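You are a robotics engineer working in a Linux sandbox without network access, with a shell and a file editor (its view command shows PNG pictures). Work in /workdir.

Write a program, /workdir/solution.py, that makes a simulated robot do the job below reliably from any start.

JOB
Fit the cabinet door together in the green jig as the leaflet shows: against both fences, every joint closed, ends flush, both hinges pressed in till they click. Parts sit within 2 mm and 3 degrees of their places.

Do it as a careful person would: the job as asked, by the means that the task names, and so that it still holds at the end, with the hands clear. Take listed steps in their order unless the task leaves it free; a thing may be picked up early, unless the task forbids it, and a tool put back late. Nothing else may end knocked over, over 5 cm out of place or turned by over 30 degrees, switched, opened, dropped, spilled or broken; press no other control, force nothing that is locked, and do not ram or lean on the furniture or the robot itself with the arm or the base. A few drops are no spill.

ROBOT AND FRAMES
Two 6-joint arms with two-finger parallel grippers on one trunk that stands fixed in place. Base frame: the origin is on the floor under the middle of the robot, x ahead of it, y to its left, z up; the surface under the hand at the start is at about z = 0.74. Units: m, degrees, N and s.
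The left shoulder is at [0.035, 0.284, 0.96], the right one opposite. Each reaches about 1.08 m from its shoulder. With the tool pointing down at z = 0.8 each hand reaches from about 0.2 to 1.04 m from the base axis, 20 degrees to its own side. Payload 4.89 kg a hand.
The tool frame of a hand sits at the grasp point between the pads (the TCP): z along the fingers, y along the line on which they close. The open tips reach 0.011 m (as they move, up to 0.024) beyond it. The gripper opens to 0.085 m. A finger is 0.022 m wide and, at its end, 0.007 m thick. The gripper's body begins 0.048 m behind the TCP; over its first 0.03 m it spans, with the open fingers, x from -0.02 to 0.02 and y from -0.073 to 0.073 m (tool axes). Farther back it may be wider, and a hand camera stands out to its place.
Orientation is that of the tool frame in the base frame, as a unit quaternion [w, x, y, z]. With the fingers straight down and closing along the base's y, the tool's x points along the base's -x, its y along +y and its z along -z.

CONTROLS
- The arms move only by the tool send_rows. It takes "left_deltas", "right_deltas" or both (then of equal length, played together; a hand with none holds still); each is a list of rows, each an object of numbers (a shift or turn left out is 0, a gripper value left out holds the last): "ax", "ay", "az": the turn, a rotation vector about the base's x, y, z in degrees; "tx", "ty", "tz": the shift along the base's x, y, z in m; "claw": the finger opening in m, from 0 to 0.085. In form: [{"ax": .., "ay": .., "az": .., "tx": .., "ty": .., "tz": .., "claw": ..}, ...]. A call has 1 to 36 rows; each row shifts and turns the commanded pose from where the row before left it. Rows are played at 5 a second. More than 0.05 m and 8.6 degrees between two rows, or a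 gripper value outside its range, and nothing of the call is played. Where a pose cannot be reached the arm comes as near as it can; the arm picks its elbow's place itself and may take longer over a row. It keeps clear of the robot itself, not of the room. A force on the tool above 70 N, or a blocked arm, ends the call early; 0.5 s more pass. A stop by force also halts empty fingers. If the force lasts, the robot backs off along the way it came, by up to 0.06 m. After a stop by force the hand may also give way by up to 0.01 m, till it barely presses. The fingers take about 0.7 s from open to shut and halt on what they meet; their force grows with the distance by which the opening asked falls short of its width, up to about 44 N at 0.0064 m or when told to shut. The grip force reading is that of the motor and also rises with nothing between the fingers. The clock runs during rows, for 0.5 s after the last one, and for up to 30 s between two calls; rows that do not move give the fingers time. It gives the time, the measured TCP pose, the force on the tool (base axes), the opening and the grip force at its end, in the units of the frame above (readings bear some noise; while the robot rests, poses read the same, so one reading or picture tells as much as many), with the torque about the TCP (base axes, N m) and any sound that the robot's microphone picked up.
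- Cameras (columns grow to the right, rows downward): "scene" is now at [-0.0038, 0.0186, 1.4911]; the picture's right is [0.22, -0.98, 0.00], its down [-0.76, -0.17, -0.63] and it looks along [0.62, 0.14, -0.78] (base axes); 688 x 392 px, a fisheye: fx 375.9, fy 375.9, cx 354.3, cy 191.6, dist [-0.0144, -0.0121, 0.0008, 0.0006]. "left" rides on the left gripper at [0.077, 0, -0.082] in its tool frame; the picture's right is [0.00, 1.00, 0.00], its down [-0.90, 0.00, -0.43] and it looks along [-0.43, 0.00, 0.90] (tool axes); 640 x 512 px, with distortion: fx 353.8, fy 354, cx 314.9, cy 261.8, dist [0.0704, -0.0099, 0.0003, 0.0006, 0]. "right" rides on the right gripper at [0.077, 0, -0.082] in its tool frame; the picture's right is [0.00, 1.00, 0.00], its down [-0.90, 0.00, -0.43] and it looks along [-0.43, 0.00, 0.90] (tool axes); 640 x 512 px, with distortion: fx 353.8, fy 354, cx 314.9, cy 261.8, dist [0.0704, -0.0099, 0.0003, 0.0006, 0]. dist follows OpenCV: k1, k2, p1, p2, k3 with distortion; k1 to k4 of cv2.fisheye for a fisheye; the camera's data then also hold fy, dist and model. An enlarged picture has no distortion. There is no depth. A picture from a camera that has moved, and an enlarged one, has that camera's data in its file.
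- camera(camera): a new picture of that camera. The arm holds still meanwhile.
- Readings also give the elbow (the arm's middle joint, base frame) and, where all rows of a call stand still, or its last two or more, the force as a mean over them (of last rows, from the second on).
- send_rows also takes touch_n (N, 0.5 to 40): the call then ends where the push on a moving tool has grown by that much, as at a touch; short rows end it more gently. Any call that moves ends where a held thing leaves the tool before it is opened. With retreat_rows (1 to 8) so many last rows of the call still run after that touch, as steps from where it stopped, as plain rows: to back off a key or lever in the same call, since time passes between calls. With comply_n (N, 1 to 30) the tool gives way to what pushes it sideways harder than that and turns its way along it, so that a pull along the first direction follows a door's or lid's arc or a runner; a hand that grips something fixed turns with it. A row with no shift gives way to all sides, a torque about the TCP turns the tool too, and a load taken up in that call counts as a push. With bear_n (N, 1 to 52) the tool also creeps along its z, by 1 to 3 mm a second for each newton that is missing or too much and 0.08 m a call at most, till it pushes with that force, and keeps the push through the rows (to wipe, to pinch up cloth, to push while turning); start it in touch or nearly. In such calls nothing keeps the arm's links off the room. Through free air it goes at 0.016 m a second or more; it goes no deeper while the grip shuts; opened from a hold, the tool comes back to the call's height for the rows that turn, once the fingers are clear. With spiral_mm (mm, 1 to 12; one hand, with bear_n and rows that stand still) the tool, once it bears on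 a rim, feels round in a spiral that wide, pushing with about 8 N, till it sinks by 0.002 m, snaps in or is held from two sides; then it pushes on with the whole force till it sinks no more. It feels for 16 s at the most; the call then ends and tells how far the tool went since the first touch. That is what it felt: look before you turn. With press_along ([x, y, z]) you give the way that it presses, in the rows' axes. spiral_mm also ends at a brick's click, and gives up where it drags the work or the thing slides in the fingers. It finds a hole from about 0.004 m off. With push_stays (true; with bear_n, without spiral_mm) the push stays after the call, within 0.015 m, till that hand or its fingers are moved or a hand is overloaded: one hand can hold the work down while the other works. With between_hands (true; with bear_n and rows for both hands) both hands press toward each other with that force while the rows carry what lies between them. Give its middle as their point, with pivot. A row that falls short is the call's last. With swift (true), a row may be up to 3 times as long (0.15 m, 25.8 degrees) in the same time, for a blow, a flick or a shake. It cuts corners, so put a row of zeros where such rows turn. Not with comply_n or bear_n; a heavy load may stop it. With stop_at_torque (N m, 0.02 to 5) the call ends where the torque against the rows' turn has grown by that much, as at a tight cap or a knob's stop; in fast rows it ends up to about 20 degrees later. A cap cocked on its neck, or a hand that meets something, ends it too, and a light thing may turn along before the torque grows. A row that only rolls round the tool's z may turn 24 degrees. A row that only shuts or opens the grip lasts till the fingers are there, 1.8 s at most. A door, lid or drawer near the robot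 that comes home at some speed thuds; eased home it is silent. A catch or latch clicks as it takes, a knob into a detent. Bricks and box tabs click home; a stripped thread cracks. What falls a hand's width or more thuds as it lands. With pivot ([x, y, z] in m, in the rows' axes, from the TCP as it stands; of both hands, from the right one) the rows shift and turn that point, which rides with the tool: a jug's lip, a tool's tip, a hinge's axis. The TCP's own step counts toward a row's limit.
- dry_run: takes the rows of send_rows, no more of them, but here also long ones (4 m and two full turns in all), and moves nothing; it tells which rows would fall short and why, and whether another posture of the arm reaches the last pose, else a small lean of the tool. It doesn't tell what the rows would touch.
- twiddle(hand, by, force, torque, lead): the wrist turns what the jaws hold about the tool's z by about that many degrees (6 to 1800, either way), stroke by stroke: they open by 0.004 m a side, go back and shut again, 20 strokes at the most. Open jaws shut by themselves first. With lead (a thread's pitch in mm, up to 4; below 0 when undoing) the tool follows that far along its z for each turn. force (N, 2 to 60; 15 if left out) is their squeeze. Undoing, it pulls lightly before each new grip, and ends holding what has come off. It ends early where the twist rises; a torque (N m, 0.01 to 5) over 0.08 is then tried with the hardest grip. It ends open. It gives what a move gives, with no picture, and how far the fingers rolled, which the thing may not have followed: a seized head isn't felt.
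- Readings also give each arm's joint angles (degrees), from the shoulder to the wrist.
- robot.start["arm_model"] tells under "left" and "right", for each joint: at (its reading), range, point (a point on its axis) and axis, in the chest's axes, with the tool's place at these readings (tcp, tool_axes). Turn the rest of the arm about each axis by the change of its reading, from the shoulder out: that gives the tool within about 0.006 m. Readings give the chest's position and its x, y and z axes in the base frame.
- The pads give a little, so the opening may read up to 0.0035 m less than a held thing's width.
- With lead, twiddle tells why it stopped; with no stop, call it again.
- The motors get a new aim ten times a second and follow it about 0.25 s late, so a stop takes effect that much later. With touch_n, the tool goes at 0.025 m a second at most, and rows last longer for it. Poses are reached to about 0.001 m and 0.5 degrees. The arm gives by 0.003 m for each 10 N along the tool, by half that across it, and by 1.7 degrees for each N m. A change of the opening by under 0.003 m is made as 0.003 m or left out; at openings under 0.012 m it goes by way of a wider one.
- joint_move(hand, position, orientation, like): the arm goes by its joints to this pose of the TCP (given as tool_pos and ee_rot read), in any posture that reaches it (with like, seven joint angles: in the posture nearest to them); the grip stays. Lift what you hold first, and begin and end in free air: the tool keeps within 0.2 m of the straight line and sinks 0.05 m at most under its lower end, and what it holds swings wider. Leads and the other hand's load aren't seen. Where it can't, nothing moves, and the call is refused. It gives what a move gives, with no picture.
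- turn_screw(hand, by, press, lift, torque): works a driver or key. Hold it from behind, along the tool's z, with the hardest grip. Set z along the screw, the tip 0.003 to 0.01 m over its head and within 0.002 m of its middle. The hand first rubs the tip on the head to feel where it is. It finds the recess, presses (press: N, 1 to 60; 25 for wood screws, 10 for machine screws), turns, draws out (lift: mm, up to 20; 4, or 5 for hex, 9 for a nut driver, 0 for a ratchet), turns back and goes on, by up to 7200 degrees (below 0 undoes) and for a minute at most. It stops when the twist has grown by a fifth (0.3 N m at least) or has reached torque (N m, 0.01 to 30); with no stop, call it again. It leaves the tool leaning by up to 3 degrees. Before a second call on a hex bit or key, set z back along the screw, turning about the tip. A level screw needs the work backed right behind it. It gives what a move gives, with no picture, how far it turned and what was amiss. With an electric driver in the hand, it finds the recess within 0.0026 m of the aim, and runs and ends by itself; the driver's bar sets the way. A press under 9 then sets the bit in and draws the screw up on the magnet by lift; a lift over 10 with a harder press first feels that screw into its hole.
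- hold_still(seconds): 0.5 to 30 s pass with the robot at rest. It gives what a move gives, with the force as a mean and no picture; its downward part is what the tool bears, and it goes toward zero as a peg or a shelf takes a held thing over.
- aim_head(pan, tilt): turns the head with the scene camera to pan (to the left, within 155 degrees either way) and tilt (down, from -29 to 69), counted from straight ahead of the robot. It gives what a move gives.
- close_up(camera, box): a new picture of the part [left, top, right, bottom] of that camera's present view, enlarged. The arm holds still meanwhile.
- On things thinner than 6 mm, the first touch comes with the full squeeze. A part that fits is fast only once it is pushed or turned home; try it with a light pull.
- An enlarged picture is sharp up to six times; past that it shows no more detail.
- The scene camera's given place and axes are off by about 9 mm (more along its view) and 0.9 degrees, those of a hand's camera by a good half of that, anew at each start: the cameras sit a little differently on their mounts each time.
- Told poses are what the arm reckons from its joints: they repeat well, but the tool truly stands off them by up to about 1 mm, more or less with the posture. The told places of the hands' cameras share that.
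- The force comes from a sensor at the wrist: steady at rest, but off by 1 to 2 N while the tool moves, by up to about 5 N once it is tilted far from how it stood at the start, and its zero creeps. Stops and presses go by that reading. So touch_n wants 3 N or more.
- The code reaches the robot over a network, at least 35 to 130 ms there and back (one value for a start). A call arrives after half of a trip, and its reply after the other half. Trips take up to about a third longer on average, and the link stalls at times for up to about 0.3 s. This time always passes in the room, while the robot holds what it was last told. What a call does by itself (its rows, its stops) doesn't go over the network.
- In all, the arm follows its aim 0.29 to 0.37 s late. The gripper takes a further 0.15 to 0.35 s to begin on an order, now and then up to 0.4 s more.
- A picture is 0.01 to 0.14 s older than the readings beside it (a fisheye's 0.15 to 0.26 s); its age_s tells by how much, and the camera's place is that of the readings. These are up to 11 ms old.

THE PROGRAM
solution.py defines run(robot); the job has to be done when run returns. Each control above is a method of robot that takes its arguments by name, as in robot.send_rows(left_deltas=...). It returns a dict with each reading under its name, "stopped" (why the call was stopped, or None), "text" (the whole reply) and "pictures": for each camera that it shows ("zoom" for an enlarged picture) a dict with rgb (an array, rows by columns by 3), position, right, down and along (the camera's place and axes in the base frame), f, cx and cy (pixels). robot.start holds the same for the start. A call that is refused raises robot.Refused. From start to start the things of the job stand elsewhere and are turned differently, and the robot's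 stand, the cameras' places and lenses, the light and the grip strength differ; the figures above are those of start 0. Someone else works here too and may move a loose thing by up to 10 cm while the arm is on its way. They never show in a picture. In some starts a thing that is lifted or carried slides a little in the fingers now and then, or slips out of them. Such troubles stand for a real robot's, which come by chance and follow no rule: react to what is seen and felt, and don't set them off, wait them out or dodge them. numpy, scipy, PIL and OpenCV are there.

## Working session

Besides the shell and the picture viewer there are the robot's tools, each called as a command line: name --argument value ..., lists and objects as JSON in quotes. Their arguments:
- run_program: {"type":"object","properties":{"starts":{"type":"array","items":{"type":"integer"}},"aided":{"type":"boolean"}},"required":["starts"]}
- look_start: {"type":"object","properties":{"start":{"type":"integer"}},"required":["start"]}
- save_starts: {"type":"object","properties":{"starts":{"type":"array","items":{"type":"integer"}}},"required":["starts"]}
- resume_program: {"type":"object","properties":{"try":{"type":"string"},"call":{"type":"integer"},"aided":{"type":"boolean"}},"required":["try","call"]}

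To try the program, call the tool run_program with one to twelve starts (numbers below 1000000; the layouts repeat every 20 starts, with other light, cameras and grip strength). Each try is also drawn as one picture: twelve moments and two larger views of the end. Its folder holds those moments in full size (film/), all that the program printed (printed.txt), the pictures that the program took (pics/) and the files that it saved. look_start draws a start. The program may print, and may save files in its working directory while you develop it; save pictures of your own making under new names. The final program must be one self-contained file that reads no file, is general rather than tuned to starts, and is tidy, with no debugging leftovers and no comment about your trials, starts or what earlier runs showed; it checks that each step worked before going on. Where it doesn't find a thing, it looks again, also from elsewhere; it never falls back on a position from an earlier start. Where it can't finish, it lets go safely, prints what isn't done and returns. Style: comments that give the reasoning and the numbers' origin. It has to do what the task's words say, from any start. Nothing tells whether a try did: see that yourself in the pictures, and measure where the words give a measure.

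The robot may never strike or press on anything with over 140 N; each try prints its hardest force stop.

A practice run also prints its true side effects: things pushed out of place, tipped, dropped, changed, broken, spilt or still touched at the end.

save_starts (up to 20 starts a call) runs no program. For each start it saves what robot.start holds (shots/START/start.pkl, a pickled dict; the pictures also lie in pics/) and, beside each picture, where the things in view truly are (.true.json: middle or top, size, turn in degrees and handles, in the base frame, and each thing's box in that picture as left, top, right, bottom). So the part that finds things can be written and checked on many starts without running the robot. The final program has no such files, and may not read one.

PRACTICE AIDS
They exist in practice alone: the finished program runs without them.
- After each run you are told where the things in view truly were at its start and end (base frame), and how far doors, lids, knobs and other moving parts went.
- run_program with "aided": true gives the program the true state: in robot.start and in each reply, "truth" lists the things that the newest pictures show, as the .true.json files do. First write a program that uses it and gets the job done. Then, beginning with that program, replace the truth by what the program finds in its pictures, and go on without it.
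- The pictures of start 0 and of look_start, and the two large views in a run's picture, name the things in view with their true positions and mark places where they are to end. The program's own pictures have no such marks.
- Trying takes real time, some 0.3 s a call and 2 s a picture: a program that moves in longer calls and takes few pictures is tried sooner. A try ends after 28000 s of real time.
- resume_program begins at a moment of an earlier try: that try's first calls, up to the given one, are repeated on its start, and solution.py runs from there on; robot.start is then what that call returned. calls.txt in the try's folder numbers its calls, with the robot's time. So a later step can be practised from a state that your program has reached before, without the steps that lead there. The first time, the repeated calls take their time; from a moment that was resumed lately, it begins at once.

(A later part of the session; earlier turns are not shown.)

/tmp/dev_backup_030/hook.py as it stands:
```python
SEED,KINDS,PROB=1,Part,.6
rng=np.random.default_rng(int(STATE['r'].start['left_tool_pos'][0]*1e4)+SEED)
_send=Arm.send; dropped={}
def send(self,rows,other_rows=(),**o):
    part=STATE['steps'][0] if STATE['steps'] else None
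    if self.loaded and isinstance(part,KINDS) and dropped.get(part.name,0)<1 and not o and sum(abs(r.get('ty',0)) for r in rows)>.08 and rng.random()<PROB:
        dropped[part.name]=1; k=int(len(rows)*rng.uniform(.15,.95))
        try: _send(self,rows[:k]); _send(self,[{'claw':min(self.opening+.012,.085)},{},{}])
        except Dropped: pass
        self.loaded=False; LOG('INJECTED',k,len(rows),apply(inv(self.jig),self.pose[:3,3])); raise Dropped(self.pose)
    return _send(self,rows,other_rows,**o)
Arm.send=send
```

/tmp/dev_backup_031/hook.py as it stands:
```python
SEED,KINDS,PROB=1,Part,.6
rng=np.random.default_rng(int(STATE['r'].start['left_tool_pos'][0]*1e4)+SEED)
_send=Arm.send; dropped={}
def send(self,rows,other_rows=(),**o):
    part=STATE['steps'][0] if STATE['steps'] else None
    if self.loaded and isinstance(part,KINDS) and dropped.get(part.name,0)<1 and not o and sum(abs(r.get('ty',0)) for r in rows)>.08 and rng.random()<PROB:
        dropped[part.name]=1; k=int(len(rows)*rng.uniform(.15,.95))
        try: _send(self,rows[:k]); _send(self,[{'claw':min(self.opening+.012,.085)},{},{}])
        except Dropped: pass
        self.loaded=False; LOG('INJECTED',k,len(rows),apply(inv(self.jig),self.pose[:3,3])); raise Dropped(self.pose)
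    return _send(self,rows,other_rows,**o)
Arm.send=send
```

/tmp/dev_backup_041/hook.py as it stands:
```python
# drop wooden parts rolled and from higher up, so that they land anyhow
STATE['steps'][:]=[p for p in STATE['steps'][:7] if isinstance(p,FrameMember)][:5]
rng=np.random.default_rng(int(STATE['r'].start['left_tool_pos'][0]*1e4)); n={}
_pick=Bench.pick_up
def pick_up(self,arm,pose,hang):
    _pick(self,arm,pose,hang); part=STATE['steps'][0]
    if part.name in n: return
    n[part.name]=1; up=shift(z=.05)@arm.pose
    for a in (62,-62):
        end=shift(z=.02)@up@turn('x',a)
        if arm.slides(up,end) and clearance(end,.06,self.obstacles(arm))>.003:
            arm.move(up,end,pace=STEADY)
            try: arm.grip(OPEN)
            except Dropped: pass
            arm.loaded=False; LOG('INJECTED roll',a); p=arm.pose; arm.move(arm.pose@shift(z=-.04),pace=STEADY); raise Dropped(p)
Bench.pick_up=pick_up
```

```bash
cd /workdir; ls dev/hook.py; sed -n 653,1190p solution.py
```

```text
# ---------------------------------------------------------------------------------------------
# Moving
# ---------------------------------------------------------------------------------------------

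OPEN, DRAG_OPENING = 0.085, 0.05
DOWN = np.array([0.0, 0.0, -1.0])
CAMERA_PLACE = np.array([0.077, 0.0, -0.082])  # in the tool frame, from the task
CAMERA_SIGHT = np.array([-0.43, 0.0, 0.903])

# Metres and degrees a row; the controller takes 0.05 m and 8.6 degrees at most.
BRISK, STEADY, GENTLE = (0.045, 8.4), (0.025, 6.0), (0.008, 3.0)


def pointing_down(yaw=0.0, lean=0.0, roll=0.0):
    """The tool's orientation. At yaw 0 the fingers close along y and the camera is on the -x
    side; lean swings the fingers forward about their closing line, roll swings them to +y."""
    return turn("z", yaw) @ turn("x", roll) @ turn("y", 180 - lean)


def lean_of(tool):
    return 180 - tilt_of(tool)


class Arm:
    """One arm with its gripper and its camera."""

    def __init__(self, robot, name, readings):
        self.robot, self.name, self.readings = robot, name, readings
        self.side = 1 if name == "left" else -1
        self.mount = np.eye(4)
        self.loaded = False  # whether the fingers hold something that would fall if they opened
        self.source = None  # the pose in which they took it, and how far it may hang below the TCP
        self.heard = ""
        self.jig = None  # as this arm reckons it, which takes up the arm's own error
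        model = robot.start["arm_model"][name]
        points = np.array(model["point"])
        self.base = points[0] + robot.start["chest position"]
        axes = np.array(model["axis"])
        self.upper, self.fore = norm(np.cross(points[3:5] - points[2:4], axes[1]), axis=1)
        self.wrist_side = norm(points[5] - points[4])
        self.wrist_link, self.hand_length = np.abs(axes[5:7] @ (model["tcp"] - points[5]))
        self.offset = abs((points[5] - points[0]) @ axes[1])
        self.limits = np.delete(np.array(model["range"]), 2, axis=0)
        self.start_pose = self.pose

    @property
    def pose(self):
        w, x, y, z = self.readings[self.name + "_ee_rot"]
        pose = shift(*self.readings[self.name + "_tool_pos"])
        pose[:3, :3] = Rotation.from_quat([x, y, z, w]).as_matrix()
        return pose

    @property
    def opening(self):
        return self.readings[self.name + "_grip_width"]

    @property
    def force(self):
        return np.array(self.readings[self.name + "_contact_force"])

    def heard_click(self):
        return "snap" in self.heard or "click" in self.heard

    def posture(self, pose):
        """The six joint angles for a tool pose in the arm's elbow-up posture, and the places of
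        elbow and wrist joints. Out of reach, the elbow comes out straight. The right arm is
        the left one mirrored."""
        mirror = np.array([1, self.side, 1])
        tool_x, tool_z = pose[:3, 0] * mirror, pose[:3, 2] * mirror
        wrist = (pose[:3, 3] - self.base) * mirror - self.hand_length * tool_z
        heading = np.arctan2(wrist[1], wrist[0]) + np.arcsin(min(self.offset / norm(wrist[:2]), 1))
        ahead = np.array([np.cos(heading), np.sin(heading), 0.0])
        outward, up = np.array([-ahead[1], ahead[0], 0.0]), np.array([0.0, 0.0, 1.0])
        pitch = np.arctan2(-tool_z @ ahead, -tool_z[2])
        link = np.cos(pitch) * ahead - np.sin(pitch) * up
        bend = wrist - self.wrist_link * link
        cosine = np.clip(((bend @ ahead) ** 2 + bend[2] ** 2 - self.upper ** 2 - self.fore ** 2)
                         / (2 * self.upper * self.fore), -1, 1)
        elbow = np.arccos(cosine)
        shoulder = (np.arctan2(bend @ ahead, bend[2])
                    - np.arctan2(self.fore * np.sin(elbow), self.upper + self.fore * cosine))
        angles = np.degrees([-heading, shoulder, elbow, shoulder + elbow - pitch,
                             np.pi / 2 + np.arcsin(np.clip(tool_z @ outward, -1, 1)),
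                             np.arctan2(np.cross(link, tool_x) @ tool_z, -link @ tool_x)])
        places = np.array([self.upper * (np.sin(shoulder) * ahead + np.cos(shoulder) * up),
                           bend + self.wrist_side * outward, bend, wrist])
        return angles, places * mirror + self.base

    def reaches(self, pose):
        """Whether the arm takes this pose with ease and clear of table, leaflet and side wall."""
        angles, places = self.posture(pose)
        if (angles < self.limits[:, 0] + 4).any() or (angles > self.limits[:, 1] - 4).any():
            return False
        # A straight elbow, a folded wrist or a wrist over the shoulder makes it slow and inexact.
        if angles[2] < 18 or abs(angles[4] - 90) > 68 or norm((places[3] - self.base)[:2]) < 2 * self.offset:
            return False
        if self.jig is None:
            return True
        # The joint housings are 0.06 m in radius at most. The wall stands 0.8 m left of the jig;
        # the leaflet leans back from 0.2 m behind the jig's middle to 0.27 m over the table.
        x, y, z = (places - self.jig[:3, 3]).T
        at_leaflet = (abs(y) < 0.33) & (z < 0.33) & (x > 0.14 + 0.3 * z)
        return bool(y.max() < 0.68 and z.min() > 0.1 and not at_leaflet.any())

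    def gets_at(self, tool, opening, obstacles, margin, lift=0.035):
        """Whether the hand can come down to this pose and keep the margin to all obstacles."""
        return (self.reaches(tool) and self.reaches(shift(z=lift) @ tool)
                and clearance(tool, opening, obstacles) > margin)

    def rolling(self, *poses):
        """How many degrees the wrist has to roll on the way from here through these poses."""
        return np.abs(np.diff([self.posture(pose)[0][5] for pose in (self.pose, *poses)])).sum()

    def slides(self, start, end):
        """Whether the hand gets from one pose to the other without winding its wrist back."""
        return self.reaches(start) and self.reaches(end) and self.rolling(start, end) - self.rolling(start) < 150

    def send(self, rows, other_rows=(), **options):
        """Plays rows, 36 a call, along with any for the other arm. True if a touch that was
        asked for ended them."""
        for first in range(0, len(rows), 36):
            deltas = {key: part[first:first + 36] for key, part in zip(("left_deltas", "right_deltas"),
                                                                     (rows, other_rows)[::self.side]) if part}
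            try:
                reply = self.robot.send_rows(**deltas, **options)
            except self.robot.Refused as refusal:
                raise Trouble(f"a move was refused: {refusal}") from refusal
            self.readings.update(reply)
            self.heard += str(reply.get("heard", ""))
            if reply["stopped"]:
                if "left the tool" in reply["stopped"]:
                    if not self.loaded:
                        return True  # the fingertips only came off something that they had pressed on
                    self.loaded = False
                    raise Dropped(self.pose)
                if "spiral_mm" in options or "touch_n" in options and "as was asked" in reply["stopped"]:
                    return True
                raise Trouble(reply["stopped"])
            if "out of reach" in reply["text"]:
                raise Trouble(f"the {self.name} arm fell short of its aim")
        return False

    def drawn_in(self, pose, bend):
        """The pose, drawn towards the shoulder as far as it takes to bend the elbow by so much."""
        inward = unit((self.base - pose[:3, 3])[:2])
        options = (shift(*inward * distance) @ pose for distance in np.arange(0, 0.16, 0.003))
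        return next((option for option in options if self.posture(option)[0][2] > bend), pose)

    def path(self, start, end, shares):
        """Poses along a straight line. Where the wrist would roll into its stop on the way, it
        rolls evenly from its first angle to its last instead, the long way round if need be."""
        poses = [start] + [self.drawn_in(nudged(start, change(start, end) * t), 10) for t in shares[1:-1]] + [end]
        rolls = np.array([self.posture(pose)[0][5] for pose in poses])
        if np.abs(np.unwrap(rolls, period=360)).max() < self.limits[5, 1] - 2:
            return poses
        surplus = rolls - rolls[0] - shares * (rolls[-1] - rolls[0])
        return [pose @ turn("z", self.side * angle) for pose, angle in zip(poses, surplus)]

    def rows_between(self, start, end, pace):
        """Rows along the path that ease in and out and nowhere exceed the pace."""
        length = duration(start, end, pace)
        for _ in range(4):
            speeds = np.array([1.0] if length < 0.5 else [0.5] + [1.0] * int(length) + [0.5])
            poses = self.path(start, end, np.r_[0, np.cumsum(speeds) / speeds.sum()])
            longest = max(duration(a, b, pace) for a, b in itertools.pairwise(poses))
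            if longest <= 1:
                break
            length = longest * speeds.sum()
        return [row(a, b) for a, b in itertools.pairwise(poses)]

    def move(self, *poses, pace=BRISK, claw=None, **options):
        stops = [self.pose, *poses]
        rows = [step for a, b in zip(stops, stops[1:]) if not np.allclose(a, b, atol=1e-4)
                for step in self.rows_between(a, b, pace)] + [{}]
        if claw is not None:
            rows[0]["claw"] = float(claw)
        return self.send(rows, **options)

    def settle(self, pose, free=(0, 0, 1)):
        """Takes out the millimetre by which a move may miss. The controller ignores steps that
        small, so the correction goes by way of a point 3 mm off in a direction that is free."""
        for _ in range(2):
            miss = apart(self.pose, pose)
            if miss > 6 * MM or miss < 0.45 * MM and norm(turn_between(self.pose, pose)) < 0.35:
                break
            detour = shift(*3 * MM * unit(np.array(free))) @ pose
            self.send([row(self.pose, detour), row(detour, pose), {}])
        if apart(self.pose, pose) > 2.5 * MM:
            raise Trouble(f"the {self.name} hand was held back")

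    def raised(self, pose, height):
        """The pose lifted to at least that height, and drawn in as far as the reach demands."""
        return self.drawn_in(shift(z=max(0.0, height - pose[2, 3])) @ pose, 16)

    def travel(self, pose, height, **options):
        """Up to that height, across, and down to the pose. A hand that leans far is
        straightened for the way, so that the wrist does not swing wide."""
        ends = [self.raised(self.pose, height), self.raised(pose, height)]
        straight = [self.raised(nudged(end, np.r_[0, 0, 0, lean_of(end) * unit(np.cross(end[:3, 2], DOWN))]), height)
                    for end in ends if lean_of(end) > 42]
        self.move(ends[0], *straight, ends[1], pose, **options)

    def feel(self, way, force, step=2 * MM):
        """Goes along a vector till the push has grown by the force. True if it did."""
        count = int(norm(way) / step) + 1
        return self.send([row(np.eye(4), shift(*np.asarray(way) / count))] * count, touch_n=force)

    def relax(self):
        """Takes back two thirds of the present push; the arm gives 0.4 mm for each newton."""
        self.send([row(np.eye(4), shift(*self.force * 0.27 * MM))])

    def grip(self, opening):
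        self.send([{"claw": float(opening)}, {}])

    def view(self, around=None, size=None):
        """A picture; enlarged to a square of that size if a point to look around is given."""
        if around is None:
            picture = self.robot.camera(camera=self.name)["pictures"][self.name]
        else:
            lens = self.robot.start["pictures"][self.name]
            wide = View(lens, self.mount, self.start_pose, OPEN)
            point = apply(self.start_pose @ inv(self.pose), around)
            half = size / 2 * wide.focal[0] / norm(point - wide.eye)
            limit = np.array(wide.rgb.shape[1::-1])
            half = min(half, limit.min() / 2)
            middle = wide.project(point).clip(half, limit - half)
            box = [int(value) for value in np.r_[middle - half, middle + half]]
            picture = self.robot.close_up(camera=self.name, box=box)["pictures"]["zoom"]
        return View(picture, self.mount, self.pose, self.opening)


def row(start, end):
    return {key: float(value) for key, value in zip(("tx", "ty", "tz", "ax", "ay", "az"), change(start, end))}


def duration(start, end, pace):
    """How many rows a straight move takes."""
    return (norm(change(start, end).reshape(2, 3), axis=1) / pace).max()


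def aimed(point, distance, yaw, lean, roll=0.0):
    """The tool pose from which the hand camera has the point in the middle of its picture."""
    return shift(*point) @ pointing_down(yaw, lean, roll) @ shift(*-(CAMERA_PLACE + distance * CAMERA_SIGHT))


def at_tips(point, opening, yaw=0.0, lean=0.0, roll=0.0):
    """The tool pose that has the fingertips astride the point, their lowest corners level with it."""
    corner = 11 * MM * abs(np.sin(np.radians(lean)))
    return shift(*point) @ shift(z=corner) @ pointing_down(yaw, lean, roll) @ shift(z=-tip_reach(opening))


def clearance(tool, opening, obstacles):
    """How near the hand comes to any of the obstacles (pairs of shape and pose)."""
    points = apply(tool, np.vstack([fingers(opening).skeleton, PALM.skeleton]))
    return min((shape.distance(pose, points).min() for shape, pose in obstacles), default=1.0)


# ---------------------------------------------------------------------------------------------
# The bench: both arms, the jig, and what is known to lie where
# ---------------------------------------------------------------------------------------------

class Bench:
    """The workplace as far as it has been seen, and the ways of moving about in it."""

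    def __init__(self, robot):
        self.robot = robot
        readings = dict(robot.start)
        self.left, self.right = Arm(robot, "left", readings), Arm(robot, "right", readings)
        self.working = None
        self.fitted = []  # the parts that sit in their places
        self.loose = {}  # things seen lying about, by kind, as pairs of shape and pose

    def other(self, arm):
        return self.left if arm is self.right else self.right

    def table(self, arm):
        return arm.jig[2, 3] - BOARD_HEIGHT

    def on_top(self, point):
        """Whether the point is over the bench top, whose front edge runs 0.2 m before the jig's origin."""
        return apply(inv(self.left.jig), point)[0] > -0.2

    def in_the_open(self, point):
        """The same, and off the leaflet, whose foot stands as far behind the origin."""
        x, y, _ = apply(inv(self.left.jig), point)
        return self.on_top(point) and x < (0.2 if abs(y) < 0.3 else 0.35)

    def safe_height(self, arm):
        """A TCP height at which the fingers pass over racked panels and standing hinges (114 mm)."""
        return self.table(arm) + 0.16

    def built(self, arm):
        return [(part.shape, arm.jig @ part.place) for part in self.fitted]

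    def fixed(self, arm):
        return [(TABLE, arm.jig), (BOARD, arm.jig), (FENCES, arm.jig)] + self.built(arm)

    def obstacles(self, arm, besides=None):
        """All that the hand has to keep off, besides the thing at the given pose."""
        lying = [(shape, pose) for things in self.loose.values() for shape, pose in things
                 if besides is None or apart(pose, besides) > 0.025]
        return self.fixed(arm) + lying

    def room(self, arm, shape, pose, besides):
        """How far a thing at this pose would lie from all that rises above its underside."""
        points = apply(pose, shape.points * [1, 1, 0] + [0, 0, 3 * MM])
        around = self.obstacles(arm, besides) + [(PADS, arm.jig)]
        return min((thing.distance(place, points).min() for thing, place in around
                    if apply(place, thing.skeleton)[:, 2].max() > points[:, 2].mean()), default=1.0)

    def clear_level(self, arm, way, radius, outline=((0, 0, 0),)):
        """The height at which a load passes over all that is known to lie along the way (a list
        of its poses). It reaches by the radius beyond the points of its outline. Loads go no
        higher, so that they cannot fall far."""
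        stops = [apply(pose, outline)[:, :2] for pose in way]
        track = KDTree(np.linspace(stops[:-1], stops[1:], 15).reshape(-1, 2))
        things = [apply(pose, shape.skeleton) for shape, pose in self.obstacles(arm)]
        tops = [points[:, 2].max() for points in things if track.query(points[:, :2])[0].min() < radius + 0.015]
        return max(tops + [arm.jig[2, 3] + THICKNESS]) + 0.015

    def pick_up(self, arm, pose, hang):
        """Notes that the thing at this pose is now in the arm's hand."""
        arm.loaded, arm.source = True, (arm.pose, hang)
        for things in self.loose.values():
            things[:] = [thing for thing in things if apart(thing[1], pose) > 0.025]

    def nearest_arm(self, point):
        """The working arm while the point is in its easy reach, else the nearer one."""
        across = self.working.side * (self.left.jig[1, 3] - point[1])
        if across < 0.15 and norm((point - self.working.base)[:2]) < 0.86:
            return self.working
        return min((self.left, self.right), key=lambda arm: norm(arm.base - point))

    def park(self, arm):
        home = shift(0.5, arm.jig[1, 3] + arm.side * 0.4, self.table(arm) + 0.26) @ pointing_down()
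        arm.travel(home, self.safe_height(arm))

    def use(self, arm):
        """Only one arm works at a time; the other waits out of its way and out of its pictures."""
        if arm is not self.working:
            self.park(self.other(arm))
            self.working = arm

    def look(self, arm, point, distance, sight=(0, 0, -1), size=None, yaw=None):
        """A picture of the point along a line of sight as near to the given one as the arm
        reaches, with the hand turned as little as need be (or to about the given yaw)."""
        self.use(arm)
        heading = arm.pose if yaw is None else pointing_down(yaw)
        weight = 0.1 if yaw is None else 0.5

        def cost(pose):
            askew = np.arccos(np.clip(pose[:3, :3] @ CAMERA_SIGHT @ unit(np.array(sight)), -1, 1))
            return askew + weight * np.arccos(np.clip(pose[:3, 1] @ heading[:3, 1], -1, 1))

        poses = [aimed(point, distance, *angles) for angles in itertools.product(
            range(-180, 180, 15), range(-25, 40, 10), (-20, 0, 20))]
        for pose in sorted(poses, key=cost):
            if pose[2, 3] > self.safe_height(arm) - 0.01 and arm.reaches(pose):
                arm.travel(pose, self.safe_height(arm) - 0.01)
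                if arm.opening < 0.08:
                    arm.grip(OPEN)
                return arm.view() if size is None else arm.view(point, size)
        raise OutOfSight("no viewpoint is within reach")

    def stereo(self, arm, point, distance, size=None):
        """Two pictures of the point from directions some 45 degrees apart."""
        return [self.look(arm, point, distance, sight, size) for sight in ((0.45, 0.45, -1), (0.45, -0.45, -1))]

    def overviews(self, spots, distance):
        """Pictures from high above: first of the given spots (in the jig's frame), where the
        thing is likely to be, then of the whole bench top."""
        everywhere = [(x, y) for y in (0.0, -0.25, 0.25, -0.48, 0.48) for x in (-0.08, 0.13)]
        for x, y in list(spots) + everywhere:
            point = apply(self.left.jig, [x, y, 0])
            arm = self.nearest_arm(point)
            with contextlib.suppress(OutOfSight):
                yield arm, point, self.look(arm, point, distance, yaw=0)

    def find_jig(self):
        """Finds the jig, and calibrates each hand's camera on its pads."""
        jig = None
        for pan, tilt in ((4, 45), (-15, 50), (25, 50), (4, 30)):
            self.robot.aim_head(pan=pan, tilt=tilt)
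            jig = find_green_board(self.robot.camera(camera="scene")["pictures"]["scene"])
            if jig is not None:
                break
            for arm in (self.left, self.right):
                arm.move(shift(0.45, arm.side * 0.45, TABLE_GUESS + 0.3) @ pointing_down())
        if jig is None:
            raise Trouble("the green jig is nowhere to be seen")
        self.left.jig = self.right.jig = jig
        for arm in (self.right, self.left):
            self.calibrate_arm(arm, self.right.jig)

    def calibrate_arm(self, arm, jig):
        # Turning the hand separates the mount's sideways error from the jig's place, and slanting
        # it does the same along the line of sight. Aiming off to each side separates their turns.
        views, sightings = [], []
        mirror = np.array([1, arm.side, 1])
        for distance, yaw, slant, aside in ((0.36, -15, (0.1, 0), (0, 0)), (0.27, 60, (0.3, 0.2), (0, 0)),
                                            (0.3, 0, (0, 0), (0, 0.11)), (0.3, 0, (0, 0), (0, -0.11)),
                                            (0.27, -15, (0.8, -0.2), (0, 0)), (0.28, -90, (0, 0), (-0.12, 0)),
                                            (0.28, -90, (0, 0), (0.12, 0)), (0.27, -105, (-0.1, -0.4), (0, 0))):
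            view = self.look(arm, apply(jig, mirror * (*aside, 0)), distance, mirror * (*slant, -1), yaw=arm.side * yaw)
            pose = search([view], PADS, [shift(z=jig[2, 3])], jig[:3, 3], 0.07,
                          yaw_of(jig) + np.arange(-9, 10, 3), 3 * MM, 1)[0]
            pose = fit([view], PADS, fit([view], PADS, pose, ANY_WAY, reaches=(8 * MM, 6 * MM)), ANY_WAY)
            if belief([view], PADS, pose) > 0.7:
                views.append(view)
                sightings.append(pose)
        if len(views) < 5:
            raise Trouble("the jig's pads do not show clearly")
        arm.mount, arm.jig, miss = calibrate(views, sightings, jig)
        if miss > 0.6:
            raise Trouble("the hand camera's pictures do not agree with each other")
        # Heights matter to half a millimetre, which only a touch gives.
        point = apply(arm.jig, [0, arm.side * 0.07, PAD_HEIGHT + 8 * MM])
        arm.travel(at_tips(point, 0.0, -30 * arm.side), self.safe_height(arm), claw=0.0)
        if not arm.feel([0, 0, -14 * MM], 3):
            raise Trouble("the jig's pad is not where it was seen")
        arm.jig[2, 3] = arm.pose[2, 3] - tip_reach(0.0) - PAD_HEIGHT
        arm.move(shift(z=0.04) @ arm.pose)

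    def let_go(self, arm, opening):
        """Opens just enough, so that the fingers touch nothing beside, and draws them straight back."""
        arm.grip(opening)
        arm.loaded = False
        arm.move(arm.raised(arm.pose, arm.pose[2, 3] + 0.03), pace=STEADY)

    def drag(self, arm, tools, force=4, free=None):
        """Presses on a thing with both fingertips, which grip it better than its ground does,
        and takes it along through the given poses of the hand. With a direction in which it is
        free to move, the last pose is reached exactly."""
        above = shift(z=6 * MM) @ tools[0]
        arm.travel(above, self.safe_height(arm) if apart(arm.pose, above) > 0.03 else 0.0, claw=DRAG_OPENING)
        arm.settle(above)
        if not arm.feel([0, 0, -18 * MM], 3):
            raise Trouble("the fingertips found nothing to press on")
        arm.send([{"tz": -force / 2 * MM}])  # arm and pads give half a millimetre for each newton
        stops = [tool @ inv(tools[0]) @ arm.pose for tool in tools[1:]]
        arm.move(*stops, pace=(4 * MM, 2.0))
        if free is not None:
            arm.settle(stops[-1], free)
        arm.move(shift(z=0.03) @ arm.pose, pace=STEADY)

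    def drag_clear(self, arm, shape, pose):
        """Drags a thing that the fingers cannot get at away from its neighbours, and rather
        towards the robot than not. Gives its new pose."""
        def merit(goal):
            return (min(self.room(arm, shape, goal, pose), 0.025) - 0.2 * norm(goal[:3, 3] - arm.base)
                    + all(map(self.in_the_open, apply(goal, shape.points[::10] / 2))))

        goal = max((shift(*step) @ pose for step in circle(0, 0, 0.025)), key=merit)
        self.use(arm)
        for lean, yaw in itertools.product((0, 15, 30, 45), (90, -90, 45, -45, 135, -135, 0, 180)):
            grasp = at_tips([0, 0, shape.skeleton[:, 2].max()], DRAG_OPENING, yaw, lean)
            if (arm.slides(shift(z=0.035) @ pose @ grasp, goal @ grasp)
                    and (np.abs(grasp[:2, 1]) * DRAG_OPENING < shape.size[:2] - 0.01).all()
                    and clearance(pose @ grasp, DRAG_OPENING, self.obstacles(arm, pose)) > 0):
                self.drag(arm, [pose @ grasp, goal @ grasp], force=7)
                return goal
        raise Trouble(f"the {shape.name} lies out of reach")

    def recover(self):
        """After any trouble: puts back what the hand holds, and lifts the hand clear."""
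        for arm in (self.left, self.right):
            if arm.loaded:
                # Should the way back fail as well, the next recovery sets it down where it then is.
                if arm.source is not None:
                    (source, hang), arm.source = arm.source, None
                    level = self.clear_level(arm, [arm.pose, source], 0.1)
                    arm.travel(shift(z=0.03) @ source, level + hang, pace=STEADY)
                arm.feel([0, 0, self.table(arm) + tip_reach(arm.opening) - arm.pose[2, 3]], 4, step=4 * MM)
            if arm.pose[2, 3] < self.safe_height(arm) - 0.03 or arm.loaded:
                self.let_go(arm, min(arm.opening + 8 * MM, OPEN))

    def withdraw(self):
        """Leaves both hands empty and away from the door."""
        try:
            if self.working is not None:
                self.recover()
                self.park(self.working)
        except Trouble as trouble:
            print(f"The hands could not be drawn back: {trouble}.")


class Part:
    """A part of the door. `place` is its pose in the jig's frame, and `tolerance` how far from
    there it may be seen, along x and y and in turn. The rest of the task's 2 mm and 3 degrees is
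    left to the cameras' errors. `stops` tells along which of x and y it goes home against something."""

    def __init__(self, bench, name, shape, place, tolerance=None, stops=(False, False)):
        self.bench, self.name, self.shape, self.place = bench, name, shape, place
        self.tolerance, self.stops = tolerance, np.array(stops)
        self.expected = None  # where it was last put
        self.fell_at = None  # where it left the fingers, if it may now lie anyhow
        self.slides, self.slid_by, self.trim = 0, None, np.zeros(2)

    def confirm(self, arm, view, pose, radius, yaws):
        """The part's exact pose if it lies level about there, and the belief in that."""
        built = self.bench.built(arm)
        # In a direction in which fitted parts hide both its ends, they also hold it in its place.
        tangents = self.shape.edges(pose, view.eye, built)[1]
        boxed_in = (np.abs(tangents[:, 1::-1]) > 0.5).sum(0) < 4
        pose = shift(*boxed_in * (arm.jig @ self.place - pose)[:2, 3]) @ pose
        near = fit([view], self.shape, pose, np.r_[np.where(boxed_in, 1e-6, 0.01), ON_SURFACE[2:]], built)
        mark = belief([view], self.shape, near, built, sides_needed=1)
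        if mark > 0.82:
            return mark, near
        guesses = search([view], self.shape, [shift(*-pose[:2, 3]) @ pose], pose[:3, 3], radius, yaws, 2 * MM, 3)
        return likeliest([view], self.shape, [near] + [fit([view], self.shape, guess, others=built)
                                                       for guess in guesses], built)

    def sits(self, arm, pose):
        """Whether the part is in its place. Each slide that fails to better it earns some grace."""
        off = change(arm.jig @ self.place, pose)
        grace = 1 + 0.15 * min(self.slides, 5)
        # It cannot lie beyond a stop, so a little of that is the camera's error.
        off[:2] -= self.stops * off[:2].clip(0, 1.5 * MM)
        if (np.abs([*off[:2], norm(off[3:])]) > grace * np.array(self.tolerance)).any() or abs(off[2]) > 3 * MM:
            return False
        # Later checks look from elsewhere, which by itself makes a difference of up to 0.7 mm.
        self.tolerance = np.maximum(self.tolerance, [1.2 * MM, 1.2 * MM, 0])
        self.slides, self.slid_by = 0, None
        self.expected, self.fell_at = arm.jig @ self.place, None
        return True

    def aim(self, arm, pose):
        """Where to slide the part. Pads give, and hand and camera disagree by a millimetre or so;
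        a slide that follows a near miss therefore aims beyond the place by most of that miss."""
        miss = (pose - arm.jig @ self.place)[:2, 3]
        again = self.slid_by is arm and norm(miss) < 4 * MM
        self.trim = again * ~self.stops * (self.trim - 0.7 * miss).clip(-2.5 * MM, 2.5 * MM)
        self.slides, self.slid_by = self.slides + 1, arm
        return shift(*self.trim) @ arm.jig @ self.place

ls: cannot access 'dev/hook.py': No such file or directory
```

```bash
cd /workdir; sed -n 1467,1802p solution.py
```

```text
# ---------------------------------------------------------------------------------------------
# Panels
# ---------------------------------------------------------------------------------------------

def survey_rack(bench, spot=(0.12, -0.32)):
    """Notes the rack and its panels as obstacles, looking first at that spot in the jig's frame.
    Gives the arm that looked and the pose of the nearer panel, or None if no panel stands there."""
    for arm, point, view in bench.overviews([spot], 0.42):
        rest = [shift(z=bench.table(arm)) @ IN_RACK]
        mark, rough = detect([view], PANEL, rest, point, 0.18, range(0, 180, 4), bench.built(arm))[0]
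        if mark < 0.35:
            continue
        views = [view, bench.look(arm, rough[:3, 3], 0.3, (0.5, 0, -1), size=0.3)]
        found = detect(views, PANEL, rest, rough[:3, 3], 0.09, yaw_of(rough) + np.arange(-8, 9, 2), count=10)
        poses = sorted((pose for mark, pose in found[:2] if mark > 0.42), key=lambda pose: norm(pose[:3, 3] - arm.base))
        if poses:
            bench.loose[PANEL] = [(PANEL, pose) for pose in poses]
            if len(poses) == 2:
                middle = (poses[0] + poses[1])[:2, 3] / 2
                bench.loose[RACK] = [(RACK, shift(*middle, bench.table(arm)) @ turn("z", yaw_of(poses[0])))]
            return arm, poses[0]
    return None


class Panel(Part):
    """One panel. It is wider than the jaws open, so it is taken by its faces, stood on its
    lower edge beside its pad, let down on one finger, and then slid under the fingertips."""

    # Its edges go 8 and 9 mm into the grooves; lying 14 mm short, it is clear of them and its
    # middle is still well over the pad.
    LANDING = shift(-14 * MM, -14 * MM)
    TWO_HAND_LANDING = shift(-14 * MM, -32 * MM)  # with room for a finger beside the rail
    SHOVE = 16 * MM
    BITE = 22 * MM  # how far the fingers reach over the top edge
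    SPREAD = 0.03
    SLANT = 35  # the hand's lean from upright: steep enough for the edge to slide down the pad

    def __init__(self, bench, name, y):
        super().__init__(bench, name, PANEL, shift(0, y, PAD_HEIGHT), (0.7 * MM, 0.7 * MM, 1.2))
        self.pinched_at = None  # where both hands last tried to take it

    def advance(self):
        """Looks at the panel and takes the next step with it. True once it sits in its place."""
        bench = self.bench
        if any(part.shape is PLAIN_STILE for part in bench.fitted):
            self.centre()
            return True
        arm, pose = self.locate()
        # It fits either side up and either way round.
        middle = pose @ shift(z=3 * MM)
        pose = min((middle @ flip @ shift(z=-3 * MM) for flip in (np.eye(4), *(turn(axis, 180) for axis in "xyz"))),
                   key=lambda option: (tilt_of(option) > 91, norm(turn_between(option, arm.jig))))
        if self.sits(arm, pose):
            return True
        miss = (inv(arm.jig) @ pose - self.place)[:3, 3]
        askew = turn_between(arm.jig, pose)[2]
        # Propped on the frame, one of its corners would be 12.6 mm above the pad.
        under_lips = apply(inv(arm.jig @ self.place) @ pose, PANEL.skeleton)[:, 2].max() < 15.5 * MM
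        if (np.abs(miss[:2]) < [0.06, 0.075]).all() and under_lips and abs(askew) < 35:
            self.slide_home(arm, pose)
        elif tilt_of(pose) > 14 and (plan := self.plan_fetch(arm, pose)):
            self.fetch(arm, pose, *plan)
        elif tilt_of(pose) > 45:
            raise Trouble(f"the {self.name} stands where the {arm.name} hand cannot take it")
        else:
            self.bring_back(arm, pose)
        return False

    # Finding it

    def locate(self):
        """The arm that sees the panel, and the panel's pose: on its pad, in the rack or fallen."""
        bench = self.bench
        if self.fell_at is None and self.expected is not None:
            arm = bench.nearest_arm(self.expected[:3, 3])
            view = bench.look(arm, self.expected[:3, 3], 0.26, size=0.22)
            mark, pose = self.confirm(arm, view, self.expected, 0.03, range(-15, 16, 3))
            if mark > 0.75:
                if any(part.place[1, 3] < self.place[1, 3] and part.shape is END_RAIL for part in bench.fitted):
                    # Between two rails only its corners tell whether a rail has taken it along.
                    pose = fit([view], PANEL_MARGIN, pose, ALONG_Y, reaches=(3 * MM, 2 * MM, MM))
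                return arm, pose
            self.fell_at = self.expected[:3, 3]
        if self.fell_at is None and (racked := survey_rack(bench)):
            return racked
        spots = [] if self.fell_at is None else [apply(inv(bench.left.jig), self.fell_at)[:2]]
        for arm, point, view in bench.overviews(spots, 0.42):
            pose = self.find_fallen(arm, point, view)
            if pose is not None:
                self.fell_at = pose[:3, 3]
                # Only the rack holds it so steep, and there it has to be taken exactly upright.
                racked = abs(tilt_of(pose) - 90) < 10 and survey_rack(bench, (inv(arm.jig) @ pose)[:2, 3])
                return racked or (arm, pose)
        raise Missing(self.name)

    def find_fallen(self, arm, point, view):
        """The panel's pose if it lies, leans or stands anywhere in this picture; else None."""
        bench = self.bench
        table = bench.table(arm)
        others = bench.built(arm) + bench.loose.get(PANEL, [])
        known = [pose for shape, pose in others if shape is PANEL]
        rests = [shift(z=table + level * MM) for level in (0, 12, 18.4, 32)] + [shift(z=table) @ IN_RACK]

        def best(views, centre, radius):
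            masks = [red_mask(view) for view in views]
            poses = search(views, PANEL, rests, centre, radius, range(0, 180, 5), 4 * MM, 8)
            poses += [pose for view, mask in zip(views, masks) for pose in red_sheets(view, mask, known)]
            poses = [fit(views, PANEL, pose, ANY_WAY, others, np.array([10, 8, 6, 4, 3, 2, 1.5]) * MM) for pose in poses
                     if norm((pose[:3, 3] - centre)[:2]) < 1.5 * radius and -0.04 < pose[2, 3] - table < 0.13]
            # Corners of the frame have a panel's edges but not its colour; the floor has its colour.
            return likeliest(views, PANEL, [pose for pose in poses if bench.on_top(pose[:3, 3]) and 0.4 < np.mean(
                [red_share(view, mask, pose, others) for view, mask in zip(views, masks)])], others)

        mark, pose = best([view], point, 0.2)
        if mark < 0.3:
            return None
        views = [view] + bench.stereo(arm, pose[:3, 3], 0.31)
        mark, pose = best(views, pose[:3, 3], 0.08)
        return pose if mark > 0.42 else None

    # Moving it

    def plan_fetch(self, arm, pose):
        """The hand's pose on the panel, and how the panel is then let down: the frame of the
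        edge that it stands on, its length from there, and the hand's yaw and lean on it."""
        bench = self.bench
        around, at_jig = bench.obstacles(arm, pose), bench.fixed(arm)
        over_jig = shift(z=0.2) @ arm.jig @ pointing_down()
        options = []
        for quarter, along, yaw, lean, roll in itertools.product(
                range(4), (0, -0.02, 0.02), (0, 180), range(-50, 51, 10), (0, -8, 8, -16, 16, -24, 24)):
            length = PANEL.size[1 - quarter % 2]
            edge = pose @ shift(z=3 * MM) @ turn("z", 90 * quarter) @ turn("x", -90) @ shift(z=length / 2)
            tool = edge @ turn("x", roll) @ turn("z", yaw) @ at_tips([along, 0, -self.BITE], 6 * MM, 0, lean)
            if lean_of(tool) < 66:
                skew = abs(lean) + 5 * abs(roll) + abs(along) / MM
                cost = lean_of(tool) + skew + 0.02 * arm.rolling(tool, over_jig)
                options.append((cost, tool, length, along, lean))
        for _, tool, length, along, lean in sorted(options, key=lambda option: option[0]):
            if not arm.gets_at(tool, self.SPREAD, around, MM):
                continue
            # Its lower edge is stood on the pad, 5 mm from the pad's far side.
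            foot = (arm.jig @ self.LANDING @ self.place @ turn("z", 0 if length < 0.12 else -90)
                    @ shift(y=length / 2 - self.SHOVE))
            for yaw in (0, 180):
                hold = functools.partial(self.hold, foot, length, along, yaw, lean)
                leaning, flat = hold(90 - self.SLANT, self.BITE, 6 * MM), hold(0, 0, 0.04)
                if arm.slides(shift(z=0.03) @ leaning, flat) and clearance(flat, 0.04, at_jig) > 0:
                    return tool, hold
        return None

    def hold(self, foot, length, along, yaw, lean, angle, overlap, opening, shove=0.0):
        """The hand's pose when the panel stands at an angle to its pad, shoved on by so much,
        and its top edge lies on the lower finger, `overlap` from the tip."""
        edge = apply(shift(y=shove) @ turn("x", -angle), [0, -length, 0])
        return (foot @ shift(*edge) @ turn("x", self.SLANT) @ shift(y=opening / 2) @ turn("z", yaw)
                @ at_tips([along, 0, -overlap], opening, 0, lean))

    def fetch(self, arm, pose, tool, hold):
        """Makes sure that the panel is still there, takes it, and lays it on its pad."""
        bench = self.bench
        bench.use(arm)
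        arm.travel(tool @ shift(z=-0.035), bench.safe_height(arm), claw=self.SPREAD)
        view = arm.view()
        mark = mean_support([view], PANEL, fit([view], PANEL, pose, reaches=(3 * MM, 2 * MM)))
        if mark < 0.3:
            raise Trouble(f"the {self.name} is no longer where it was")
        if arm.move(tool, pace=GENTLE, touch_n=5):
            raise Trouble("something is in the way of the fingers at the panel")
        arm.settle(tool)
        arm.grip(0.0)
        if arm.opening < 1.5 * MM:
            raise Trouble("the fingers missed the panel")
        hang = np.abs(apply(inv(tool) @ pose, PANEL.skeleton)[:, 2]).max() + 5 * MM
        bench.pick_up(arm, pose, hang)
        arm.move(shift(z=0.032) @ arm.pose, pace=GENTLE)
        if abs(tilt_of(pose) - 90) < 1:
            # If it has jammed in its slot, the rack has come along, too light to be felt. Moved
            # aside and lowered, a free panel meets the rack's top, which is now 6 mm below it.
            arm.move(arm.pose @ shift(y=0.012), pace=GENTLE)
            if not arm.feel([0, 0, -0.012], 3):
                raise Trouble("the panel jammed in its rack")
        leaning = hold(90 - self.SLANT, self.BITE, 6 * MM)
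        way = [stop @ inv(tool) @ pose for stop in arm.path(arm.pose, leaning, np.linspace(0, 1, 8))]
        level = bench.clear_level(arm, way, 0.01, PANEL.points[::8])
        arm.travel(shift(z=0.02) @ leaning, level + hang, pace=STEADY)
        arm.feel([0, 0, -0.03], 3, step=3 * MM)
        self.expected, self.fell_at = arm.jig @ self.LANDING @ self.place, None
        self.let_down(arm, hold)

    def let_down(self, arm, hold):
        """Opens, and lowers the finger under the panel along the arc of the panel's top edge,
        drawing it out so that the edge leaves the fingertip just as the panel lies flat. Once it
        is too flat to slide off the pad by itself, the finger shoves it on to its landing spot."""
        arm.grip(0.02)
        arm.loaded = False
        arc = ((44, 16, 0), (35, 15, 0), (26, 13, 0), (18, 11, 0), (11, 9, 0), (7, 7, 0.5), (3, 4, 1), (0, 0, 1),
               (0, 0, 0.4))
        stops = [hold(angle, overlap * MM, 0.04, share * self.SHOVE) for angle, overlap, share in arc]
        arm.move(*stops, pace=GENTLE, claw=0.04)
        arm.move(shift(z=0.04) @ stops[-1], pace=STEADY)

    def slide_home(self, arm, pose):
        """Drags the panel to its place: it has 2 mm of play each way, so no stop marks that."""
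        goal = self.aim(arm, pose)
        level = shift(*pose[:2, 3], goal[2, 3]) @ turn("z", yaw_of(pose))
        way = [level, nudged(level, np.r_[0, 0, 0, turn_between(level, goal)]), goal]
        if norm(turn_between(level, goal)) > 4:
            way[1] = arm.jig @ self.LANDING @ self.place  # its corners turn clear of the frame
        # Pressed over the pad, a panel that hangs down from it comes level.
        offset = (inv(goal) @ level)[:2, 3].clip([-0.012, -0.018], [0.012, 0.018])
        point = apply(inv(level) @ goal, [*offset, 6 * MM])
        grasp = self.fingertips(arm, point, level, goal)
        self.expected, self.fell_at = arm.jig @ self.place, None
        self.bench.drag(arm, [stop @ grasp for stop in way], free=-arm.jig[:3, 0] - 0.5 * arm.jig[:3, 1])

    def centre(self):
        """The plain stile may have pushed the panel ahead of it, and now hides its last edge.
        So the panel is slid to the bottom of the far groove, and from there back by its 2 mm of
        play, plus the 1.2 mm that arm and pads give."""
        arm = self.bench.nearest_arm(self.expected[:3, 3])
        self.bench.use(arm)
        place = arm.jig @ self.place
        grasp = self.fingertips(arm, [0, 0, 6 * MM], place, place)
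        for start, end in ((-2, 3), (3, -0.2)):
            self.bench.drag(arm, [place @ shift(x * MM) @ grasp for x in (start, end)])

    def fingertips(self, arm, point, start, end):
        """The hand's pose, in the panel's frame, in which to drag it from start to end."""
        grasps = [grasp for grasp in (at_tips(point, DRAG_OPENING, yaw) for yaw in (-90, 90))
                  if arm.slides(start @ grasp, end @ grasp)]
        if not grasps:
            raise Trouble(f"the {self.name}'s place is out of reach")
        return min(grasps, key=lambda grasp: arm.rolling(start @ grasp))

    def bring_back(self, arm, pose):
        """Moves a panel that lies flat somewhere towards its pad.

        No jaw gets under it, so it is carried between a fingertip of each hand. If the hands
        cannot turn it all the way, they turn it part way. If they cannot take it, or have just
        failed to, it is first dragged clear.
        """
        bench = self.bench
        self.expected, self.fell_at = None, pose[:3, 3]
        around = bench.obstacles(arm, pose) + [(PADS, arm.jig)]
        landing = arm.jig @ self.TWO_HAND_LANDING @ self.place
        here = shift(*pose[:2, 3], bench.table(arm)) @ turn("z", yaw_of(pose))
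        halfway = sorted((here @ turn("z", angle) for angle in range(-90, 91, 10) if abs(angle) > 10),
                         key=lambda goal: -abs(goal[:3, 0] @ landing[:3, 0]))
        if self.pinched_at is None or apart(self.pinched_at, pose) > 0.015:
            for goal, quarter in itertools.product([landing, landing @ turn("z", 180)] + halfway, range(4)):
                pinch = Pinch(bench, pose, quarter)
                if pinch.plan(goal, around):
                    self.pinched_at = pose
                    if pinch.carry():
                        self.pinched_at, self.fell_at = None, goal[:3, 3]
                    return
        self.pinched_at = None
        self.fell_at = bench.drag_clear(bench.nearest_arm(pose[:3, 3]), PANEL, pose)[:3, 3]


class Pinch:
    """Both hands holding a flat panel between them, each with one slanting fingertip on an edge."""

    OPENING, SLANT = 0.036, 22  # the other finger then stays well above the panel
    GAP = 5 * MM

    def __init__(self, bench, pose, quarter):
        self.bench, self.pose = bench, pose
        self.arms = bench.left, bench.right
        self.edges = [turn("z", 90 * quarter + half) @ shift(y=-PANEL.size[1 - quarter % 2] / 2) for half in (180, 0)]
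        self.yaws, self.way = None, None

    def tools(self, pose, gap):
        """Each hand's pose, as its own arm reckons it. The tips meet the edges 3 mm up, which
        just keeps their backs off the ground."""
        return [arm.jig @ inv(self.bench.working.jig) @ pose @ edge @ shift(0, -gap, 3 * MM) @ turn("x", self.SLANT)
                @ at_tips([0, self.OPENING / 2, 0], self.OPENING, yaw)
                for arm, edge, yaw in zip(self.arms, self.edges, self.yaws)]

    def possible(self, pose):
        tools = self.tools(pose, 0.0)
        if not all(arm.reaches(tool) for arm, tool in zip(self.arms, tools)):
            return False
        limbs = [np.vstack([arm.posture(tool)[1], apply(tool, [[0, 0, -0.12]])]) for arm, tool in zip(self.arms, tools)]
        left, right = (np.linspace(limb[:-1], limb[1:], 6).reshape(-1, 3) for limb in limbs)
        return norm(left[:, None] - right, axis=2).min() > 0.17

    def plan(self, goal, obstacles):
        """Whether the hands can take the panel from where it lies to the goal."""
        level = max(self.bench.clear_level(self.arms[1], [self.pose, goal], 0.1), self.pose[2, 3] + 0.025)
        stops = [self.pose] + [shift(z=level - end[2, 3]) @ end for end in (self.pose, goal)]
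        self.way = [self.pose]
        for start, end in zip(stops, stops[1:]):
            count = int(duration(start, end, GENTLE)) + 1
            self.way += [nudged(start, change(start, end) * (k + 1) / count) for k in range(count)]
        self.drop = level - goal[2, 3]
        for self.yaws in ((180, 0), (0, 0), (180, 180), (0, 180)):
            if (all(map(self.possible, self.way[::-3] + [self.pose, goal]))
                    and all(arm.slides(a, b) and clearance(a, self.OPENING, obstacles) > -2.5 * MM for arm, a, b in zip(
                        self.arms, self.tools(self.pose, self.GAP), self.tools(goal, 0.0)))):
                return True
        return False

    def play(self, stops, **options):
        """Moves both hands through pairs of poses."""
        left, right = ([row(a, b) for a, b in zip(poses, poses[1:])] + [{}] for poses in zip(*stops))
        return self.arms[0].send(left, right, **options)

    def pressure(self):
        return norm(self.arms[0].force - self.arms[1].force) / 2

    def carry(self):
        """Takes the panel along the planned way. True if it stayed between the fingers."""
        bench, end = self.bench, self.way[-1]
        wide = self.tools(self.pose, self.GAP)
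        try:
            for arm, tool in sorted(zip(self.arms, wide), key=lambda pair: pair[0] is not bench.working):
                arm.travel(shift(z=0.015) @ tool, bench.safe_height(arm), claw=self.OPENING)
                # Where an edge hangs free the tip goes below it, so that the slanting pad cradles it.
                if arm.feel([0, 0, -0.023], 3):
                    arm.send([{"tz": 1.2 * MM}])
            gap = self.GAP
            while self.pressure() < 7 and gap > -0.01:
                self.play([self.tools(self.pose, gap), self.tools(self.pose, gap - 2 * MM)])
                gap -= 2 * MM
            self.play([self.tools(pose, gap) for pose in self.way])
            held = self.pressure() > 3
            self.play([self.tools(shift(z=-depth) @ end, gap) for depth in np.linspace(0, self.drop, 12)], touch_n=5)
            self.play([self.tools(shift(z=lift) @ end, gap + spread)
                       for lift, spread in ((0, 0), (0, 7 * MM), (0, 7 * MM), (0.03, 7 * MM), (0.06, 0.025))])
            return held
        finally:
            bench.park(bench.other(bench.working))
```

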